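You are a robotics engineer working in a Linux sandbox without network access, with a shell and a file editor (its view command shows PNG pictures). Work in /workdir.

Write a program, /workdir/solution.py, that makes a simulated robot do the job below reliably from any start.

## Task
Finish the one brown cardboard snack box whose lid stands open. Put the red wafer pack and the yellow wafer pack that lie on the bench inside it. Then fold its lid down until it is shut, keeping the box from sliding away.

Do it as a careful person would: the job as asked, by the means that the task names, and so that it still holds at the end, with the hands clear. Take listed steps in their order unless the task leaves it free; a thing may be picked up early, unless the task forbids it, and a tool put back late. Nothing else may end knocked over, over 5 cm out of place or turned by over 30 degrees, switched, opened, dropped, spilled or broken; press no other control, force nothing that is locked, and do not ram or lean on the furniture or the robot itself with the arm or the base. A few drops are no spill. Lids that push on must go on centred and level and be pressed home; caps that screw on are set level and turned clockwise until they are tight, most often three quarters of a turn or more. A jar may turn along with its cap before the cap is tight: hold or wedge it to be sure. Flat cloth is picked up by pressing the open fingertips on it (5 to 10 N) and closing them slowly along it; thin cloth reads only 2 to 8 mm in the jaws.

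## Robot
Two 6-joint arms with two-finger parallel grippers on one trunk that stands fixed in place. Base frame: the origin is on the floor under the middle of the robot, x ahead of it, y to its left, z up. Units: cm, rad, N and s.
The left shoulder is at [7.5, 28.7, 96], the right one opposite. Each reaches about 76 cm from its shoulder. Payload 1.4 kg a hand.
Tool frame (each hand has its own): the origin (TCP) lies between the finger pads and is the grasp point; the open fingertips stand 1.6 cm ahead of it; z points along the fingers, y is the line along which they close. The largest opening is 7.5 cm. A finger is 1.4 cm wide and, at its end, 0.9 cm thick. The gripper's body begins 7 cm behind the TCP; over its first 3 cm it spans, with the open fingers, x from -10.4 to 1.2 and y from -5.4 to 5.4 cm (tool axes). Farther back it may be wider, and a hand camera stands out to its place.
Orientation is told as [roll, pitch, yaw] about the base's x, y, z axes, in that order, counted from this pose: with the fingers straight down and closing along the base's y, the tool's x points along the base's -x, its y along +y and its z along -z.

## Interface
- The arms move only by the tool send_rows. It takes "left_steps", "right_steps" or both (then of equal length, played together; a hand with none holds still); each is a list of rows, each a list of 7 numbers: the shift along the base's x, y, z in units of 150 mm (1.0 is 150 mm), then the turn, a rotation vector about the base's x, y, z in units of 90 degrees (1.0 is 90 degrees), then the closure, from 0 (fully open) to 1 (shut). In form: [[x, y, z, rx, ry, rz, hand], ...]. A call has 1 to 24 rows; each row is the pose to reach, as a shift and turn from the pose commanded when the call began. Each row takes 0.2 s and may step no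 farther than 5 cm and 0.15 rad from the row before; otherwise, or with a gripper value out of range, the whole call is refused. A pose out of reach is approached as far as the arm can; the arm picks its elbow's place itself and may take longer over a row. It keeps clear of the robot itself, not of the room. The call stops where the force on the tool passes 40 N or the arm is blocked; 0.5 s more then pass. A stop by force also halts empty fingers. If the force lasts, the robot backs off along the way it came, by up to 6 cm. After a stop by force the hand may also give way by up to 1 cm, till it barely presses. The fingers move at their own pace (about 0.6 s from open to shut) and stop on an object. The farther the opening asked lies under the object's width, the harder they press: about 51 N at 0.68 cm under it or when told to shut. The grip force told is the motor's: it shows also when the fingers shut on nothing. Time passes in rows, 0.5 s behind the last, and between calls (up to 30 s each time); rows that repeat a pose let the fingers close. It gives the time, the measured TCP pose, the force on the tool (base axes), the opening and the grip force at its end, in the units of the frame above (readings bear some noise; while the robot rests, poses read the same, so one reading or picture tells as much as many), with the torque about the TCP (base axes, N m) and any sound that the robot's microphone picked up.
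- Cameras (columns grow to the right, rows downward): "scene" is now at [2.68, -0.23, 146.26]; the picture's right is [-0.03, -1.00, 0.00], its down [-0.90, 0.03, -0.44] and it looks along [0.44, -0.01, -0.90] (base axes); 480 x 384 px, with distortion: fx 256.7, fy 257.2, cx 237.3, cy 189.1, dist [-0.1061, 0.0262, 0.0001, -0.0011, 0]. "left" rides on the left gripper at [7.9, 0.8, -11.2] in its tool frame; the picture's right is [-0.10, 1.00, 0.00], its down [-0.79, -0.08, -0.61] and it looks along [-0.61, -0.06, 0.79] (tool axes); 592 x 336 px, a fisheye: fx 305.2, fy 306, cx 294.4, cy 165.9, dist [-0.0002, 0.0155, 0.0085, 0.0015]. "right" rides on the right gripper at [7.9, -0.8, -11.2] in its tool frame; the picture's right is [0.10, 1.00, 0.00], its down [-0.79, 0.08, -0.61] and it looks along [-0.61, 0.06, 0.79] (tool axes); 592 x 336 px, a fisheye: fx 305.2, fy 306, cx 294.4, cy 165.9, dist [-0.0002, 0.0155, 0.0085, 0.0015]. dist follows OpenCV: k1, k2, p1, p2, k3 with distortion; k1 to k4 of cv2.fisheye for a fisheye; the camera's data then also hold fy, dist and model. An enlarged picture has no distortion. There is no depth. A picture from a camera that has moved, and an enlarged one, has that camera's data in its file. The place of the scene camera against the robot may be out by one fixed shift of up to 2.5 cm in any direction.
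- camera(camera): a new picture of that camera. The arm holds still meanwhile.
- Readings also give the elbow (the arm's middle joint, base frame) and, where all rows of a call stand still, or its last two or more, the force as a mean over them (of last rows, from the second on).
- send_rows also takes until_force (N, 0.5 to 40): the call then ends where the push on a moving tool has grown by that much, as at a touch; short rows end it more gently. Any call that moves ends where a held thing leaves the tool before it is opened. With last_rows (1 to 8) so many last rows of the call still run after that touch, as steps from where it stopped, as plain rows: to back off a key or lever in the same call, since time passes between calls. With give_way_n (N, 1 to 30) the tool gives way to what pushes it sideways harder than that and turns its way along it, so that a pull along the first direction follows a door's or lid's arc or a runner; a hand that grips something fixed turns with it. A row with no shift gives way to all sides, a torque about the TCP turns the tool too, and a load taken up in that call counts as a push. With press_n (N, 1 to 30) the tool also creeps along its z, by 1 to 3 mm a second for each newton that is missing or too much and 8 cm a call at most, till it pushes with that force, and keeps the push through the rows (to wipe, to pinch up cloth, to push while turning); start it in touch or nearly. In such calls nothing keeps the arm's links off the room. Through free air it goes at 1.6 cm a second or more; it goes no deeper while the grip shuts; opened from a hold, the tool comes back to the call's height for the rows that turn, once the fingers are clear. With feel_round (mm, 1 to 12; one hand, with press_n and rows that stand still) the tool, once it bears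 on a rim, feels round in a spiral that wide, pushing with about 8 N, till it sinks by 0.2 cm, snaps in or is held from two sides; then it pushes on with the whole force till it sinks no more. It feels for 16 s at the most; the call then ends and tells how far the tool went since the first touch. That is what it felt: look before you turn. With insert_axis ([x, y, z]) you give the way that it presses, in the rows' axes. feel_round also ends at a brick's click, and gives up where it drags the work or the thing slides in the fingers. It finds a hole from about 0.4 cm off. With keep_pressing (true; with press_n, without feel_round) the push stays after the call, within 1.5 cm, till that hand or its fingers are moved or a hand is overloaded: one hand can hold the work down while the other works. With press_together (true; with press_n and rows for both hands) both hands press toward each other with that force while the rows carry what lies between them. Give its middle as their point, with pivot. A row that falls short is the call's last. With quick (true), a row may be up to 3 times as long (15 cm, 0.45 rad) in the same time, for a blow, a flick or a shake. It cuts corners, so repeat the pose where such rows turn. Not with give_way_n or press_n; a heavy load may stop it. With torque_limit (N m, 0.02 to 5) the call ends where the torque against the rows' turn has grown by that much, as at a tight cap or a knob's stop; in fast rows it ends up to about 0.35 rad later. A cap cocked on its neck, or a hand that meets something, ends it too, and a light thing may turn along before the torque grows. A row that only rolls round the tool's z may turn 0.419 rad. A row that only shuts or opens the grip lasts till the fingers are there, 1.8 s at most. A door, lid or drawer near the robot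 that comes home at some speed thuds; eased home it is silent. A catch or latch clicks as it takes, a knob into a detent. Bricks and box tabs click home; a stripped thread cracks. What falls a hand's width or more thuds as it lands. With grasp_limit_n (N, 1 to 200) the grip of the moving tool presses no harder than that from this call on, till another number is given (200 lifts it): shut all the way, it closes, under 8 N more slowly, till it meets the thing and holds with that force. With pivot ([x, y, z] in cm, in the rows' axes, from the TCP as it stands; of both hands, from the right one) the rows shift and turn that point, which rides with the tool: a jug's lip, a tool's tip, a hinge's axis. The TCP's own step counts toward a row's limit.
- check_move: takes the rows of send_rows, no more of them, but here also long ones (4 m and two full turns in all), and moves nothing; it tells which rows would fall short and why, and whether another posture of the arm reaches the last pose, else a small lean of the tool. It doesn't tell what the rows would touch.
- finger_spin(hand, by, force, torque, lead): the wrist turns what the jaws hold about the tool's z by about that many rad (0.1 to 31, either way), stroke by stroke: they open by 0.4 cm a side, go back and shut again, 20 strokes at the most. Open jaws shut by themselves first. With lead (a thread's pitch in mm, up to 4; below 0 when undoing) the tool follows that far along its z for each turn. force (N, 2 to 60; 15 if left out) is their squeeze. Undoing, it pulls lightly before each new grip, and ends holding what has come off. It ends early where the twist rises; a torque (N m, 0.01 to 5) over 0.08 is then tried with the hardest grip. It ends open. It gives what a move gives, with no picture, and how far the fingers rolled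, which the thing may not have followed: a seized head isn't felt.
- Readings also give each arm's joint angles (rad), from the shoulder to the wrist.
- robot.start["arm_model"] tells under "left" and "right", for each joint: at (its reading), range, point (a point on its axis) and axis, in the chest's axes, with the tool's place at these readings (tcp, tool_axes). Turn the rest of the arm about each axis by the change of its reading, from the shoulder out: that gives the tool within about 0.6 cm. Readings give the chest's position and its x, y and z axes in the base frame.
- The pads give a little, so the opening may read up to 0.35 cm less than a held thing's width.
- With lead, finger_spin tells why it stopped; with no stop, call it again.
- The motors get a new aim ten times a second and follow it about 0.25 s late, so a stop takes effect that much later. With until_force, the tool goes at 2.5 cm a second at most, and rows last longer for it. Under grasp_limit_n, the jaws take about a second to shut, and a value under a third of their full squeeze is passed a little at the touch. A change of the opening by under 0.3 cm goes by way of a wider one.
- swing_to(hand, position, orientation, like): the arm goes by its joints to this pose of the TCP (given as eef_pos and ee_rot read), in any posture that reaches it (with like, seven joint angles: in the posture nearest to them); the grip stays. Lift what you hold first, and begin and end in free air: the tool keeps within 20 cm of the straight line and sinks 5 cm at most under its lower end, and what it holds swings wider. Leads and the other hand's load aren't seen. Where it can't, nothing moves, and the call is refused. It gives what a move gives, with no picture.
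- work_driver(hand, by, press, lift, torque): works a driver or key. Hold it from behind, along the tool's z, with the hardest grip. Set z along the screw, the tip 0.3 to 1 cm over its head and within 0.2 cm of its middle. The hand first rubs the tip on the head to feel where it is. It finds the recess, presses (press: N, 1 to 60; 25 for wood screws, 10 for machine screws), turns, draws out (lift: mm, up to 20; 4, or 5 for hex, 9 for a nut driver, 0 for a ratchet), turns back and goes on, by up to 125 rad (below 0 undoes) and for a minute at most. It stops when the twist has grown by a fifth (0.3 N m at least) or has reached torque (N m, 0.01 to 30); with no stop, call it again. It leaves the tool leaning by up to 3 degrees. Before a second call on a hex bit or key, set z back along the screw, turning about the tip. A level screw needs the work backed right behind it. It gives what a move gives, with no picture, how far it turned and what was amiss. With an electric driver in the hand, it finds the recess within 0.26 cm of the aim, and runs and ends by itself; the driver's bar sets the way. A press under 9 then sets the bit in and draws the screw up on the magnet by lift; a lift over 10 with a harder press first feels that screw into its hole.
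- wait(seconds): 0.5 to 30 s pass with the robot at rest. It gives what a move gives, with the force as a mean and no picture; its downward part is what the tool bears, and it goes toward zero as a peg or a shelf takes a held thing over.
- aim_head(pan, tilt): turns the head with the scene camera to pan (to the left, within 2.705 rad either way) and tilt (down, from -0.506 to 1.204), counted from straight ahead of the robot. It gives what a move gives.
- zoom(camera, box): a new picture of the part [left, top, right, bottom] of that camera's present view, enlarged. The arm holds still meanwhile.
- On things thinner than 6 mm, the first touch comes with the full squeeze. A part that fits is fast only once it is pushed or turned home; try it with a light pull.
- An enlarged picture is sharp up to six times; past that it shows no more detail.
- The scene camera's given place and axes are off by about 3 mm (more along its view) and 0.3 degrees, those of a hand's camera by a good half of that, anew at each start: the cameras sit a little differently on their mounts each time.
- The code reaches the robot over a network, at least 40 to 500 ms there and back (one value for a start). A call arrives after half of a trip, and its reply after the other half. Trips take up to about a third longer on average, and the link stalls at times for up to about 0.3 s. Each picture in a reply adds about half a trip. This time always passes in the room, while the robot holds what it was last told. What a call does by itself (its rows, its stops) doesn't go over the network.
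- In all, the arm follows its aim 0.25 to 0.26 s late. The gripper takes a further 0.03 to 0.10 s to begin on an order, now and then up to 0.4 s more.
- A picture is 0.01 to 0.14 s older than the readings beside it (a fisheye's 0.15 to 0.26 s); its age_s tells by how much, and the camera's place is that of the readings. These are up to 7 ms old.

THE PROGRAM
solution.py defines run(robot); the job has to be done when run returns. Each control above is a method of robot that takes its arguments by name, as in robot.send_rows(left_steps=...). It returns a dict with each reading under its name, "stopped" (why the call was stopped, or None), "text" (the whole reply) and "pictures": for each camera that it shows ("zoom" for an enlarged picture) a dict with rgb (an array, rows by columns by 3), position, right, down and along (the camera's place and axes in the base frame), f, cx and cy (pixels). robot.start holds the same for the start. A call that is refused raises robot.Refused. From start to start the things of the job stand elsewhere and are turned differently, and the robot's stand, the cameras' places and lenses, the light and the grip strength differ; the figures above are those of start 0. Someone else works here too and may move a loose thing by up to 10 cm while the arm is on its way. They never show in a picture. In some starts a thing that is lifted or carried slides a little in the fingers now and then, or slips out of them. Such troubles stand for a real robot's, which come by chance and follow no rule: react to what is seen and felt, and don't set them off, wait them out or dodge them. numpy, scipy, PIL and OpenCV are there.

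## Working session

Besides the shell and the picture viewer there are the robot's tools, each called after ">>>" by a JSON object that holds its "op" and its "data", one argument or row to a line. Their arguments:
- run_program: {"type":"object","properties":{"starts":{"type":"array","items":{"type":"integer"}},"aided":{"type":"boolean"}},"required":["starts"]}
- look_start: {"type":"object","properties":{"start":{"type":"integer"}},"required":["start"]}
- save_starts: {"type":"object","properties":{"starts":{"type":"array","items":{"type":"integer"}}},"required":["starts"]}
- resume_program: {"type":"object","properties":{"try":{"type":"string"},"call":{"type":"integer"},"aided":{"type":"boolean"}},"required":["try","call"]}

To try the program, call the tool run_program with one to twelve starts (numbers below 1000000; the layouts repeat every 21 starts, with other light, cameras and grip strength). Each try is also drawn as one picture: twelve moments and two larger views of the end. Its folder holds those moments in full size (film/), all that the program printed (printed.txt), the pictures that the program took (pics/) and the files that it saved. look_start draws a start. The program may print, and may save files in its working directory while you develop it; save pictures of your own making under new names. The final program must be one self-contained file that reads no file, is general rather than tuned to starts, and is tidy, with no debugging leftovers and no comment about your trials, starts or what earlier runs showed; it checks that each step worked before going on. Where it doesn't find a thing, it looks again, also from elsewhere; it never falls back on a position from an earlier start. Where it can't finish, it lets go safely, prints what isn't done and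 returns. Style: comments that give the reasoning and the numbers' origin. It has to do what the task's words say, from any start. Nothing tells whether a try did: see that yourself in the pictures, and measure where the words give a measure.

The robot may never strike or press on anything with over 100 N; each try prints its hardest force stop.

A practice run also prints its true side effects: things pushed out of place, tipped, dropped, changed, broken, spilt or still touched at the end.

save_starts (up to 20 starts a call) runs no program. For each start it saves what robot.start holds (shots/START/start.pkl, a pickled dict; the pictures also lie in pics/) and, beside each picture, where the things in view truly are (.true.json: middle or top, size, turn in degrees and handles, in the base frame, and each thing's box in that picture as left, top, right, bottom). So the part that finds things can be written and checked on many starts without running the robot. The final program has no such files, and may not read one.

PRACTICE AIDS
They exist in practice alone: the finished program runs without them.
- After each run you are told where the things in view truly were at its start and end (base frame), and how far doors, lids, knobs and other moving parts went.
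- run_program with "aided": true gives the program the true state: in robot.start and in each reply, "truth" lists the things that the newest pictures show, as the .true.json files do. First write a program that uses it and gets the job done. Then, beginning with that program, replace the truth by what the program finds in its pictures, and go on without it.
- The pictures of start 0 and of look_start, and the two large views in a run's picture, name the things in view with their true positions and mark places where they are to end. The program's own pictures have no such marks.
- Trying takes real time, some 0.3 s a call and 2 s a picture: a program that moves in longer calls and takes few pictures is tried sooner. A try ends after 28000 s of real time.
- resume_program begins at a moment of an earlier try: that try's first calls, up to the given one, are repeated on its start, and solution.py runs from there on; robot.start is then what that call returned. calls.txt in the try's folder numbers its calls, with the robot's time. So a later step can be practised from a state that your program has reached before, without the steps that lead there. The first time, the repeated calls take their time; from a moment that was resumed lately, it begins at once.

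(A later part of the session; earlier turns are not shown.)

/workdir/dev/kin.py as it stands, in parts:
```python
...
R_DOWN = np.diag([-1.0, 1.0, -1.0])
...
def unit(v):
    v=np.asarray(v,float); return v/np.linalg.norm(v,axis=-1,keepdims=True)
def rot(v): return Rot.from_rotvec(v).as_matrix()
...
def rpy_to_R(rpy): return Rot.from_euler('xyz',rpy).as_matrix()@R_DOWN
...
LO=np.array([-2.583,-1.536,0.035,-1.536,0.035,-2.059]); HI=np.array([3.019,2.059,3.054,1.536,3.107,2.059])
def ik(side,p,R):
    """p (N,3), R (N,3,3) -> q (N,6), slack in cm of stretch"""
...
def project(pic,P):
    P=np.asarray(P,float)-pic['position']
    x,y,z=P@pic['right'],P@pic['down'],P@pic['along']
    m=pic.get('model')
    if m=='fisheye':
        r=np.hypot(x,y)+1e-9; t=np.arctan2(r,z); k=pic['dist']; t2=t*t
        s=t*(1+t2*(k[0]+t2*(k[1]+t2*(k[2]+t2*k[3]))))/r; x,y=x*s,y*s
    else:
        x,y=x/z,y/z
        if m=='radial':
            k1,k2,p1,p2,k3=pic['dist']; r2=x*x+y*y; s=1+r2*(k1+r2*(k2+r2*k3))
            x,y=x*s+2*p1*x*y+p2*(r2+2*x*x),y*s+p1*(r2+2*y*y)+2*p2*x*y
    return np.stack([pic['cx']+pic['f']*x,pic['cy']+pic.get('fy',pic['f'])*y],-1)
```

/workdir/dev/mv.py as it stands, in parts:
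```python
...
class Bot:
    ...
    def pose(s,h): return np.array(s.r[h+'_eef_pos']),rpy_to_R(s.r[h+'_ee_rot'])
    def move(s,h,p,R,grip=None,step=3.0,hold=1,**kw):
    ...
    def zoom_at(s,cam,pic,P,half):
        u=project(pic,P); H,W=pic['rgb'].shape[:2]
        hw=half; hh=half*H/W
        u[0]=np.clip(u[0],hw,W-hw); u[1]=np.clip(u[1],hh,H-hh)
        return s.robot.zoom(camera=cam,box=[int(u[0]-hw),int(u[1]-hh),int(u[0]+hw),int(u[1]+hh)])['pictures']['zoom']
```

>>> {"op": "run_program", "data": {
  "starts": [0]
}}

```text
start 0: the program ran to its end; ended at 10 s after 13 calls; force stops 0; side effects: none; picture: runs/005_start0/film.png
truly, at the start (base frame, cm): wafer pack middle [56.5, -34.4, 72.0], turned 17.0 degrees; snack box top [47.5, -5.5, 71.1], turned 147.0 degrees; wafer pack middle [45.5, 26.8, 72.0], turned -109.0 degrees; lid middle [42.9, -12.5, 83.8], turned to 117.4 degrees (shut 0.0, open 115.0); snack box middle [47.5, -5.5, 74.2], turned 147.0 degrees
truly, at the end (base frame, cm): wafer pack middle [56.5, -34.4, 72.0], turned 17.0 degrees; snack box top [47.5, -5.5, 71.1], turned 147.0 degrees; wafer pack middle [45.5, 26.8, 72.0], turned -109.0 degrees; lid middle [42.9, -12.5, 83.8], turned to 117.4 degrees (shut 0.0, open 115.0)
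truly, parts that move: lid turns from 0 (shut) to 115 (open) degrees: 117.4 at the start, 117.4 to 117.4 on the way, 117.4 at the end
it found no way there; nothing moved
it found no way there; nothing moved
[44.0, 1.6, 119.1] [ 43.94   1.59 119.47] 7.52
[44.0, 1.6, 119.1] [ 43.94   1.61 119.48] 3.99
[44.0, 1.6, 119.1] [ 43.95   1.61 119.41] 0.0
it found no way there; nothing moved
```

```bash
cd /workdir/dev; cat > viewhand.py <<'E'
import pickle,sys
from kin import *
out=pickle.load(open(sys.argv[1],'rb'))
ims=[]
for P,R,z in out:
    if z.get('model')=='fisheye': continue
    im=cv2.resize(z['rgb'],None,fx=2,fy=2,interpolation=cv2.INTER_CUBIC)
    im=(255*(im/255.)**0.6).astype(np.uint8)
    v=R.T@unit(P-9*R[:,2]-z['position']); k=np.abs(v).argmax(); a,b=[(1,2),(0,2),(0,1)][k]
    for i in range(-14,12,2):
        for j in range(-20,4,2) if b==2 else range(-8,10,2):
            t=np.zeros(3); t[a]=i;t[b]=j
            u=project(z,P+R@t)*2+0.5
            cv2.circle(im,tuple(u.round().astype(int)),4 if i==0 or j==0 else 2,(255,0,0) if i==0 or j==0 else (0,200,0),-1)
            if i==10 or j==2: cv2.putText(im,f'{i},{j}',tuple(u.round().astype(int)),0,0.35,(0,0,255))
    cv2.putText(im,str(v.round(2))+'xyz'[a]+'xyz'[b],(10,20),0,0.6,(255,0,0))
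    ims.append(im)
idx=[int(a) for a in sys.argv[2:]]
ims=[ims[i] for i in idx]
if len(ims)%2: ims.append(0*ims[0])
cv2.imwrite('../pics/a.png',np.vstack([np.hstack(ims[i:i+2]) for i in range(0,len(ims),2)])[...,::-1])
E
python3 viewhand.py ../runs/005_start0/hand.pkl 0 1
```

```text
(no output)
```

View /workdir/pics/a.png

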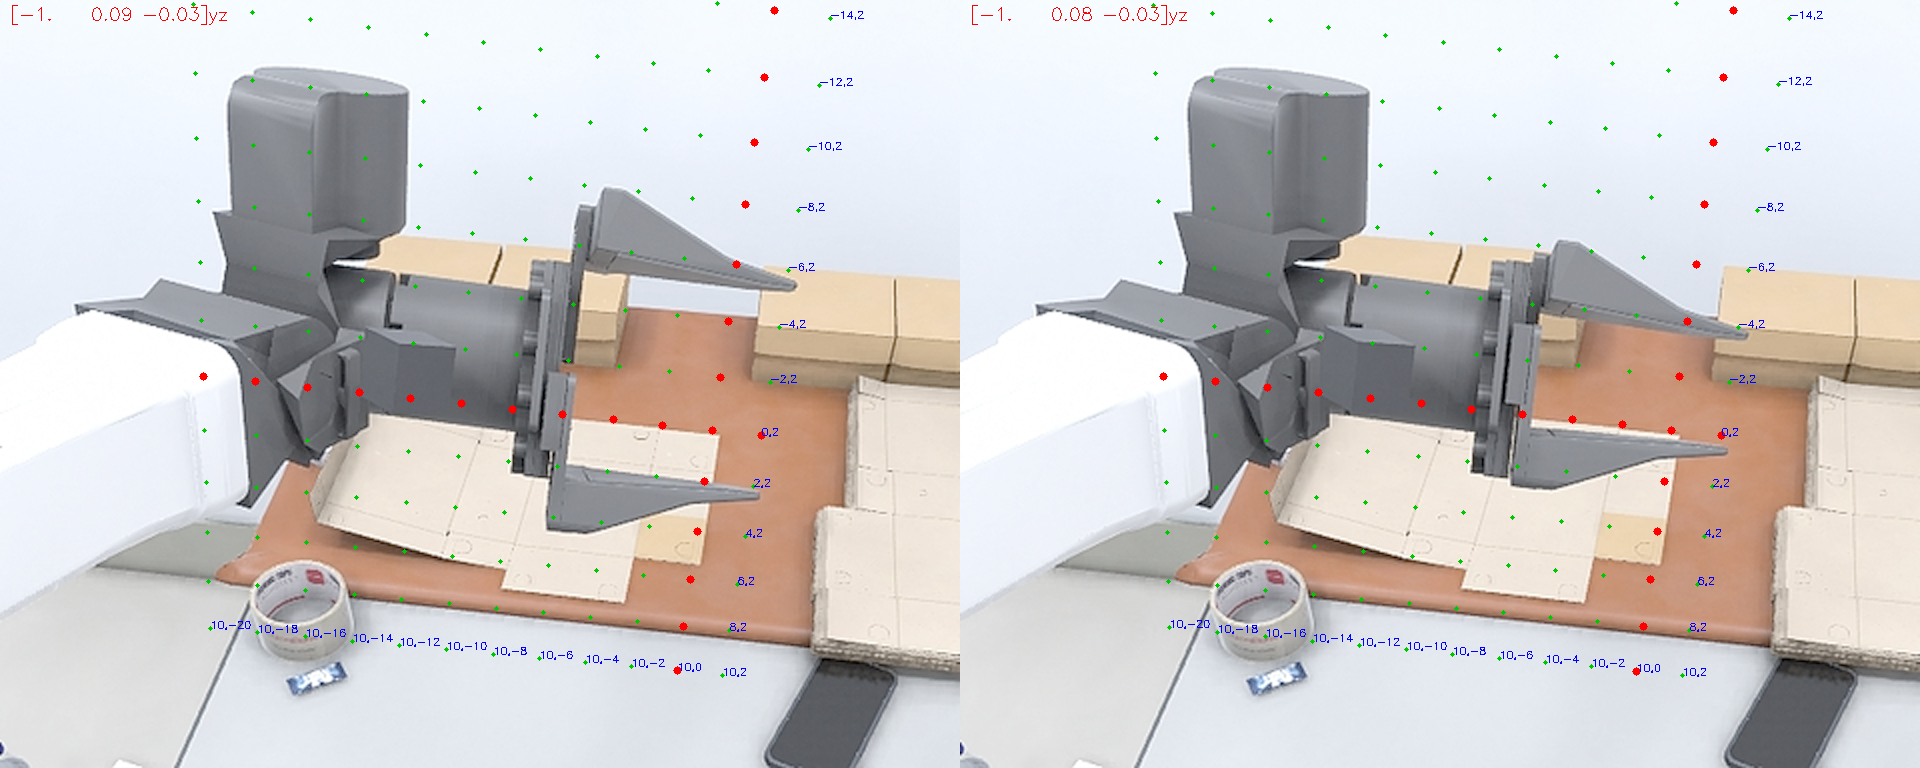

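```bash
cd /workdir; cat > solution.py <<'E'
import sys; sys.path.insert(0,'/workdir/dev')
from mv import *
import pickle
def run(robot):
    b=Bot(robot); out=[]
    robot.aim_head(pan=0.25,tilt=0.95)
    b.move('left',[28,22,100],rpy_to_R([0,0,0.6]))
    for p,rpy in [([27.4,18.2,104],[-1.75,-0.53,1.17]),([31.8,17.1,110.0],[2.05,-0.68,-2.48])]:
        if p[0]>30:
            b.move('left',[32,20,104],rpy_to_R([0,-0.3,0]))
        else:
            b.move('left',[30,20,100],rpy_to_R([-0.7,0,1.2]))
        b.move('left',p,rpy_to_R(rpy))
        pic=robot.camera(camera='scene')['pictures']['scene']
        for g in (0,0.47,1):
            b.grip['left']=g
            b.r=robot.send_rows(left_steps=[[0,0,0,0,0,0,g]]*3)
            P,R=b.pose('left')
            z=b.zoom_at('scene',pic,P-9*R[:,2],100)
            print(p,P,b.r['left_width'])
            out.append((P,R,z))
            out.append((P,R,robot.camera(camera='left')['pictures']['left']))
    pickle.dump(out,open('hand.pkl','wb'))
E
```

```text
(no output)
```

>>> {"op": "run_program", "data": {
  "starts": [0]
}}

```text
start 0: the program ran to its end; ended at 30 s after 26 calls; force stops 0; side effects: none; picture: runs/006_start0/film.png
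truly, at the start (base frame, cm): wafer pack middle [56.5, -34.4, 72.0], turned 17.0 degrees; snack box top [47.5, -5.5, 71.1], turned 147.0 degrees; wafer pack middle [45.5, 26.8, 72.0], turned -109.0 degrees; lid middle [42.9, -12.5, 83.8], turned to 117.4 degrees (shut 0.0, open 115.0); snack box middle [47.5, -5.5, 74.2], turned 147.0 degrees
truly, at the end (base frame, cm): wafer pack middle [56.5, -34.4, 72.0], turned 17.0 degrees; snack box top [47.5, -5.5, 71.1], turned 147.0 degrees; wafer pack middle [45.5, 26.8, 72.0], turned -109.0 degrees; lid middle [42.9, -12.5, 83.8], turned to 117.4 degrees (shut 0.0, open 115.0); snack box middle [47.5, -5.5, 74.2], turned 147.0 degrees
truly, parts that move: lid turns from 0 (shut) to 115 (open) degrees: 117.4 at the start, 117.4 to 117.4 on the way, 117.4 at the end
left t 3.3 to [ 28  22 100] err [ 0.14  0.09 -0.31] [ 0.5  0.3 -0.6] F [3.3, -0.5, 1.3] w 7.52 None
left t 5.7 to [ 30  20 100] err [-0.14  0.15  0.37] [-0.1 -0.4  0.5] F [2.3, -0.4, 3.4] w 7.52 None
left t 8.3 to [ 27.4  18.2 104. ] err [ 0.16 -0.03 -0.18] [-0.4  6.8  1.6] F [1.3, 3.0, 0.5] w 7.52 None
[27.4, 18.2, 104] [ 27.57  18.2  103.81] 7.52
[27.4, 18.2, 104] [ 27.56  18.21 103.78] 4.02
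[27.4, 18.2, 104] [ 27.57  18.21 103.77] 0.0
left t 18.4 to [ 32  20 104] err [-0.08 -0.03 -0.07] [-0.7  0.1 -0.2] F [-1.6, 1.3, -2.1] w 0.0 None
left t 22.4 to [ 31.8  17.1 110. ] err [ 0.1  -0.09  0.26] [-0.3 -0.1  0.5] F [-2.1, -1.2, 2.0] w 0.0 None
[31.8, 17.1, 110.0] [ 31.88  17.01 110.12] 7.47
[31.8, 17.1, 110.0] [ 31.91  16.99 110.19] 3.97
[31.8, 17.1, 110.0] [ 31.94  17.01 110.14] 0.0
```

```bash
cd /workdir/dev; python3 viewhand.py ../runs/006_start0/hand.pkl 0 2 3 4
```

```text
(no output)
```

View /workdir/pics/a.png

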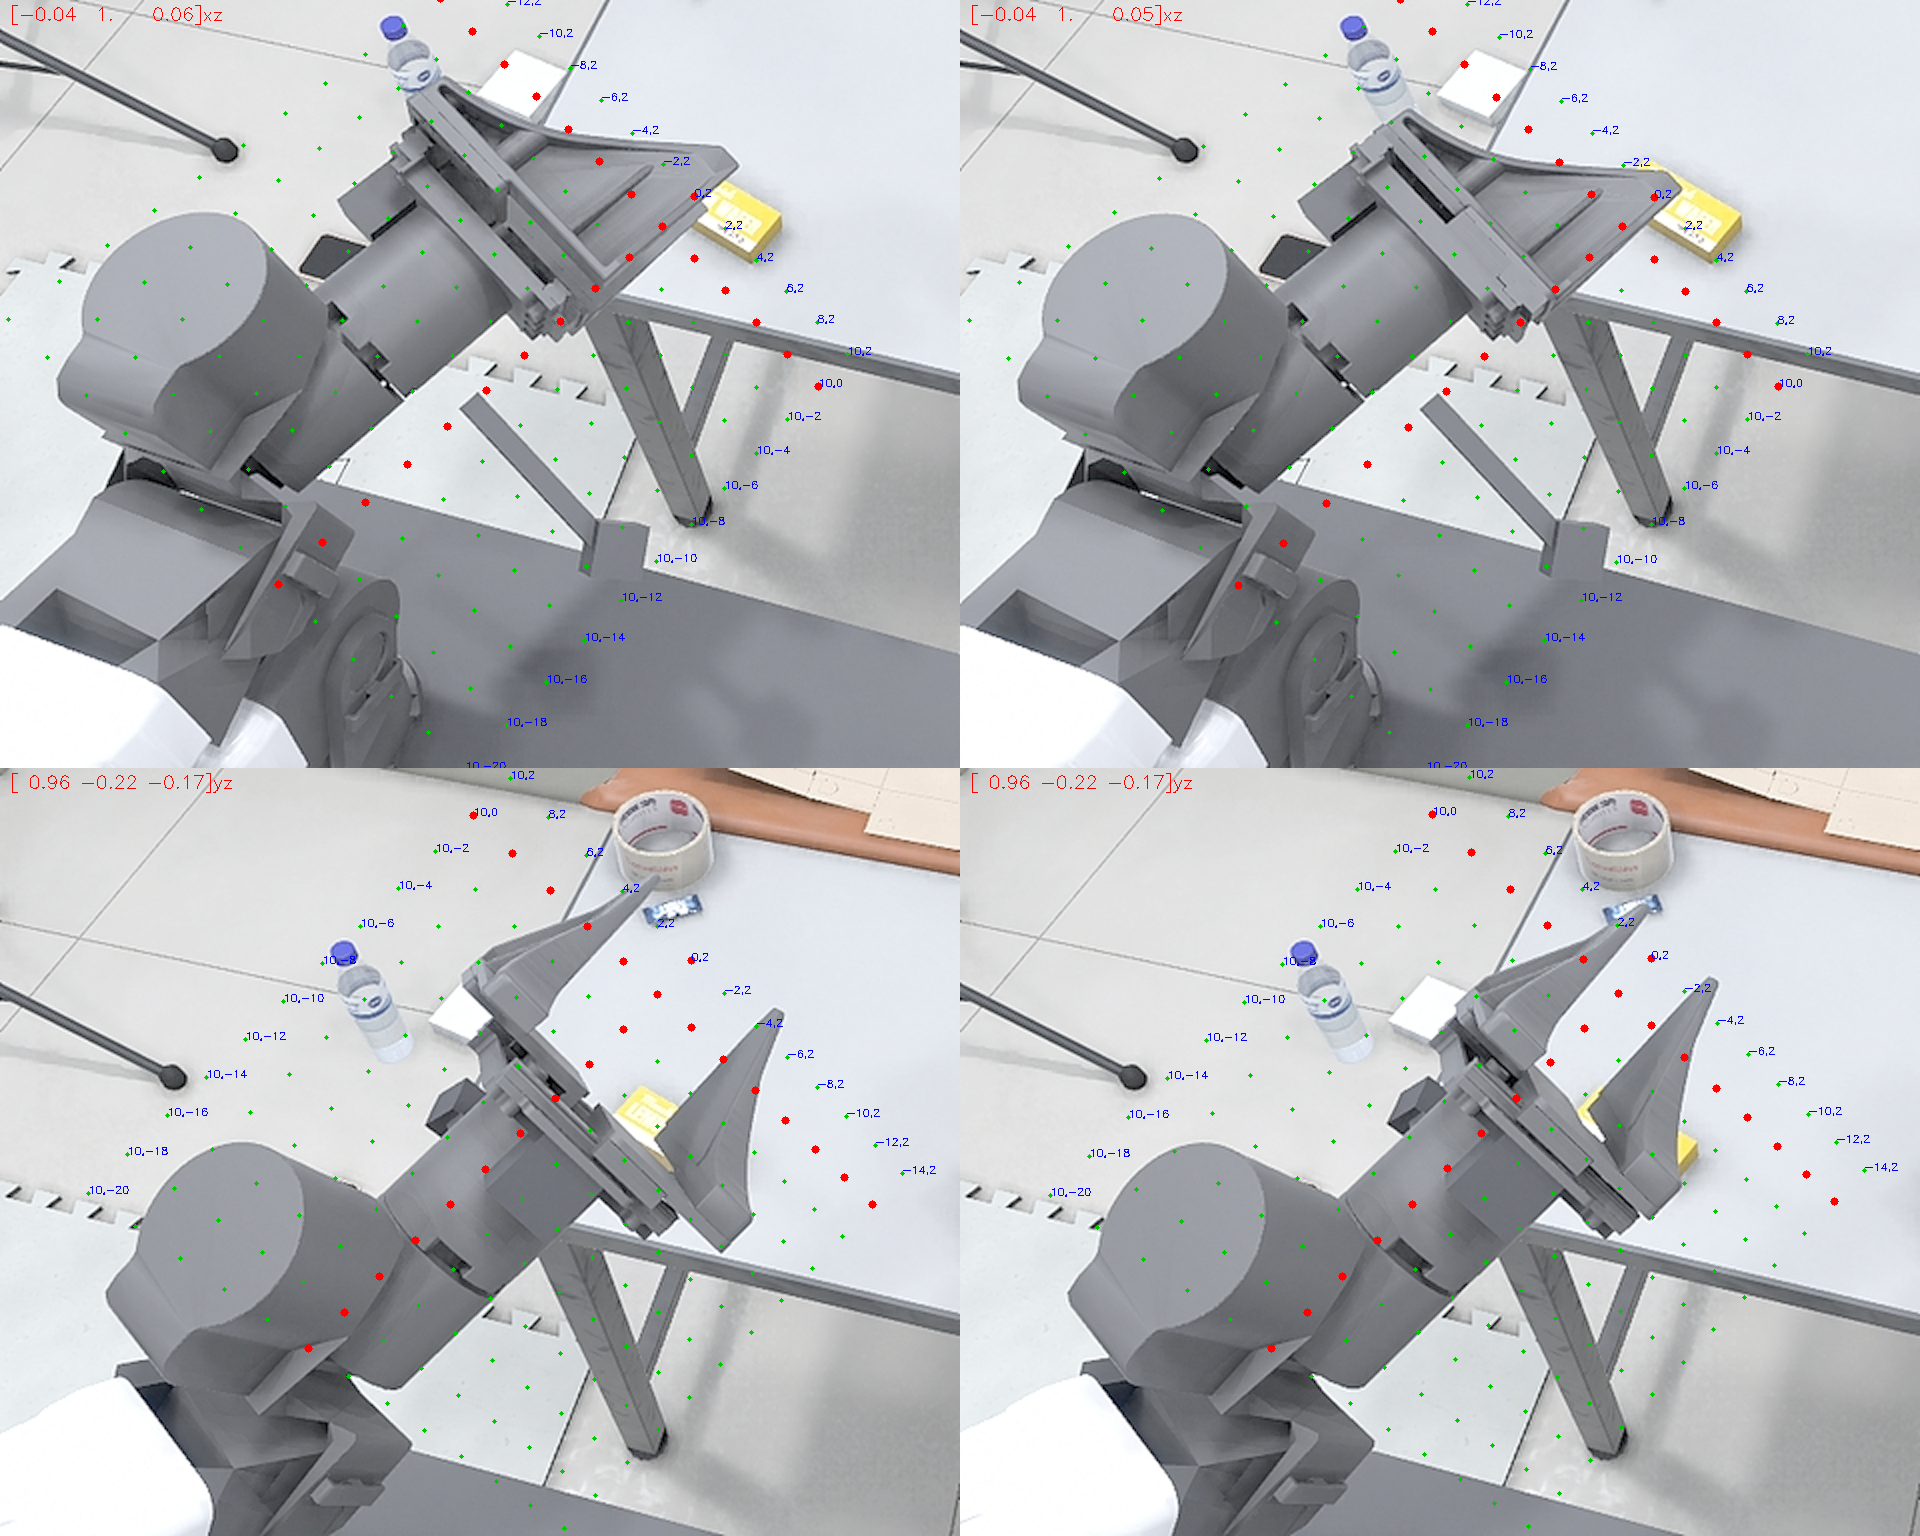

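```bash
cd /workdir; cat > solution.py <<'E'
import sys; sys.path.insert(0,'/workdir/dev')
from mv import *
import pickle
def best_pose(side,p,yaw=None):
    sg=1 if side=='left' else -1
    az=np.arctan2(p[1]-30*sg,p[0]-6)
    for t in np.arange(0.0,1.4,0.1):
        R=rot(Z*az)@rot([0,-t,0])@rot(Z*(yaw or 0))@R_DOWN
        q,sl=ik(side,np.array(p,float),R)
        if sl>1.5 and np.all((q>LO+.05)&(q<HI-.05)): return R,az,t
    return R,az,t
def run(robot):
    b=Bot(robot); out=[]
    b.move('left',[22,45,100],R_DOWN); b.move('right',[22,-47,100],R_DOWN)
    robot.aim_head(pan=0,tilt=0.95)
    r=robot.camera(camera='scene'); pic=r['pictures']['scene']; T=r['truth']
    out.append(('raw',pic))
    out.append(('wide',b.zoom_at('scene',pic,np.array([55,-5,75.]),140)))
    box=[t for t in T if t['name']=='snack box' and 'top' in t][0]
    c=np.array(box['top'])
    out.append(('box',b.zoom_at('scene',pic,c+[0,0,8],55)))
    packs=sorted([t for t in T if t['name']=='wafer pack'],key=lambda t:-t['centre'][1])
    for t in packs: out.append(('pack',b.zoom_at('scene',pic,np.array(t['centre']),40)))
    for side,t in zip(('left','right'),packs):
        sg=1 if side=='left' else -1
        az=np.arctan2(c[1]-30*sg,c[0]-6); e=np.array([np.cos(az),np.sin(az),0])
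        for k,(back,h,yaw) in enumerate([(8,26,0),(2,23,0.8*sg),(2,23,-0.8*sg)]):
            p=c-back*e+[0,0,h]
            R,_,_=best_pose(side,p,yaw)
            b.move(side,p,R)
            out.append(('hbox',robot.camera(camera=side)['pictures'][side],side,b.pose(side),b.r[side+'_joint angles']))
            if k==0: out.append(('hboxz',robot.zoom(camera=side,box=[100,0,492,222])['pictures']['zoom'],side,b.pose(side),b.r[side+'_joint angles']))
        b.move(side,[25,45*sg,100],R_DOWN)
    pickle.dump((T,out),open('data.pkl','wb'))
E
```

```text
(no output)
```

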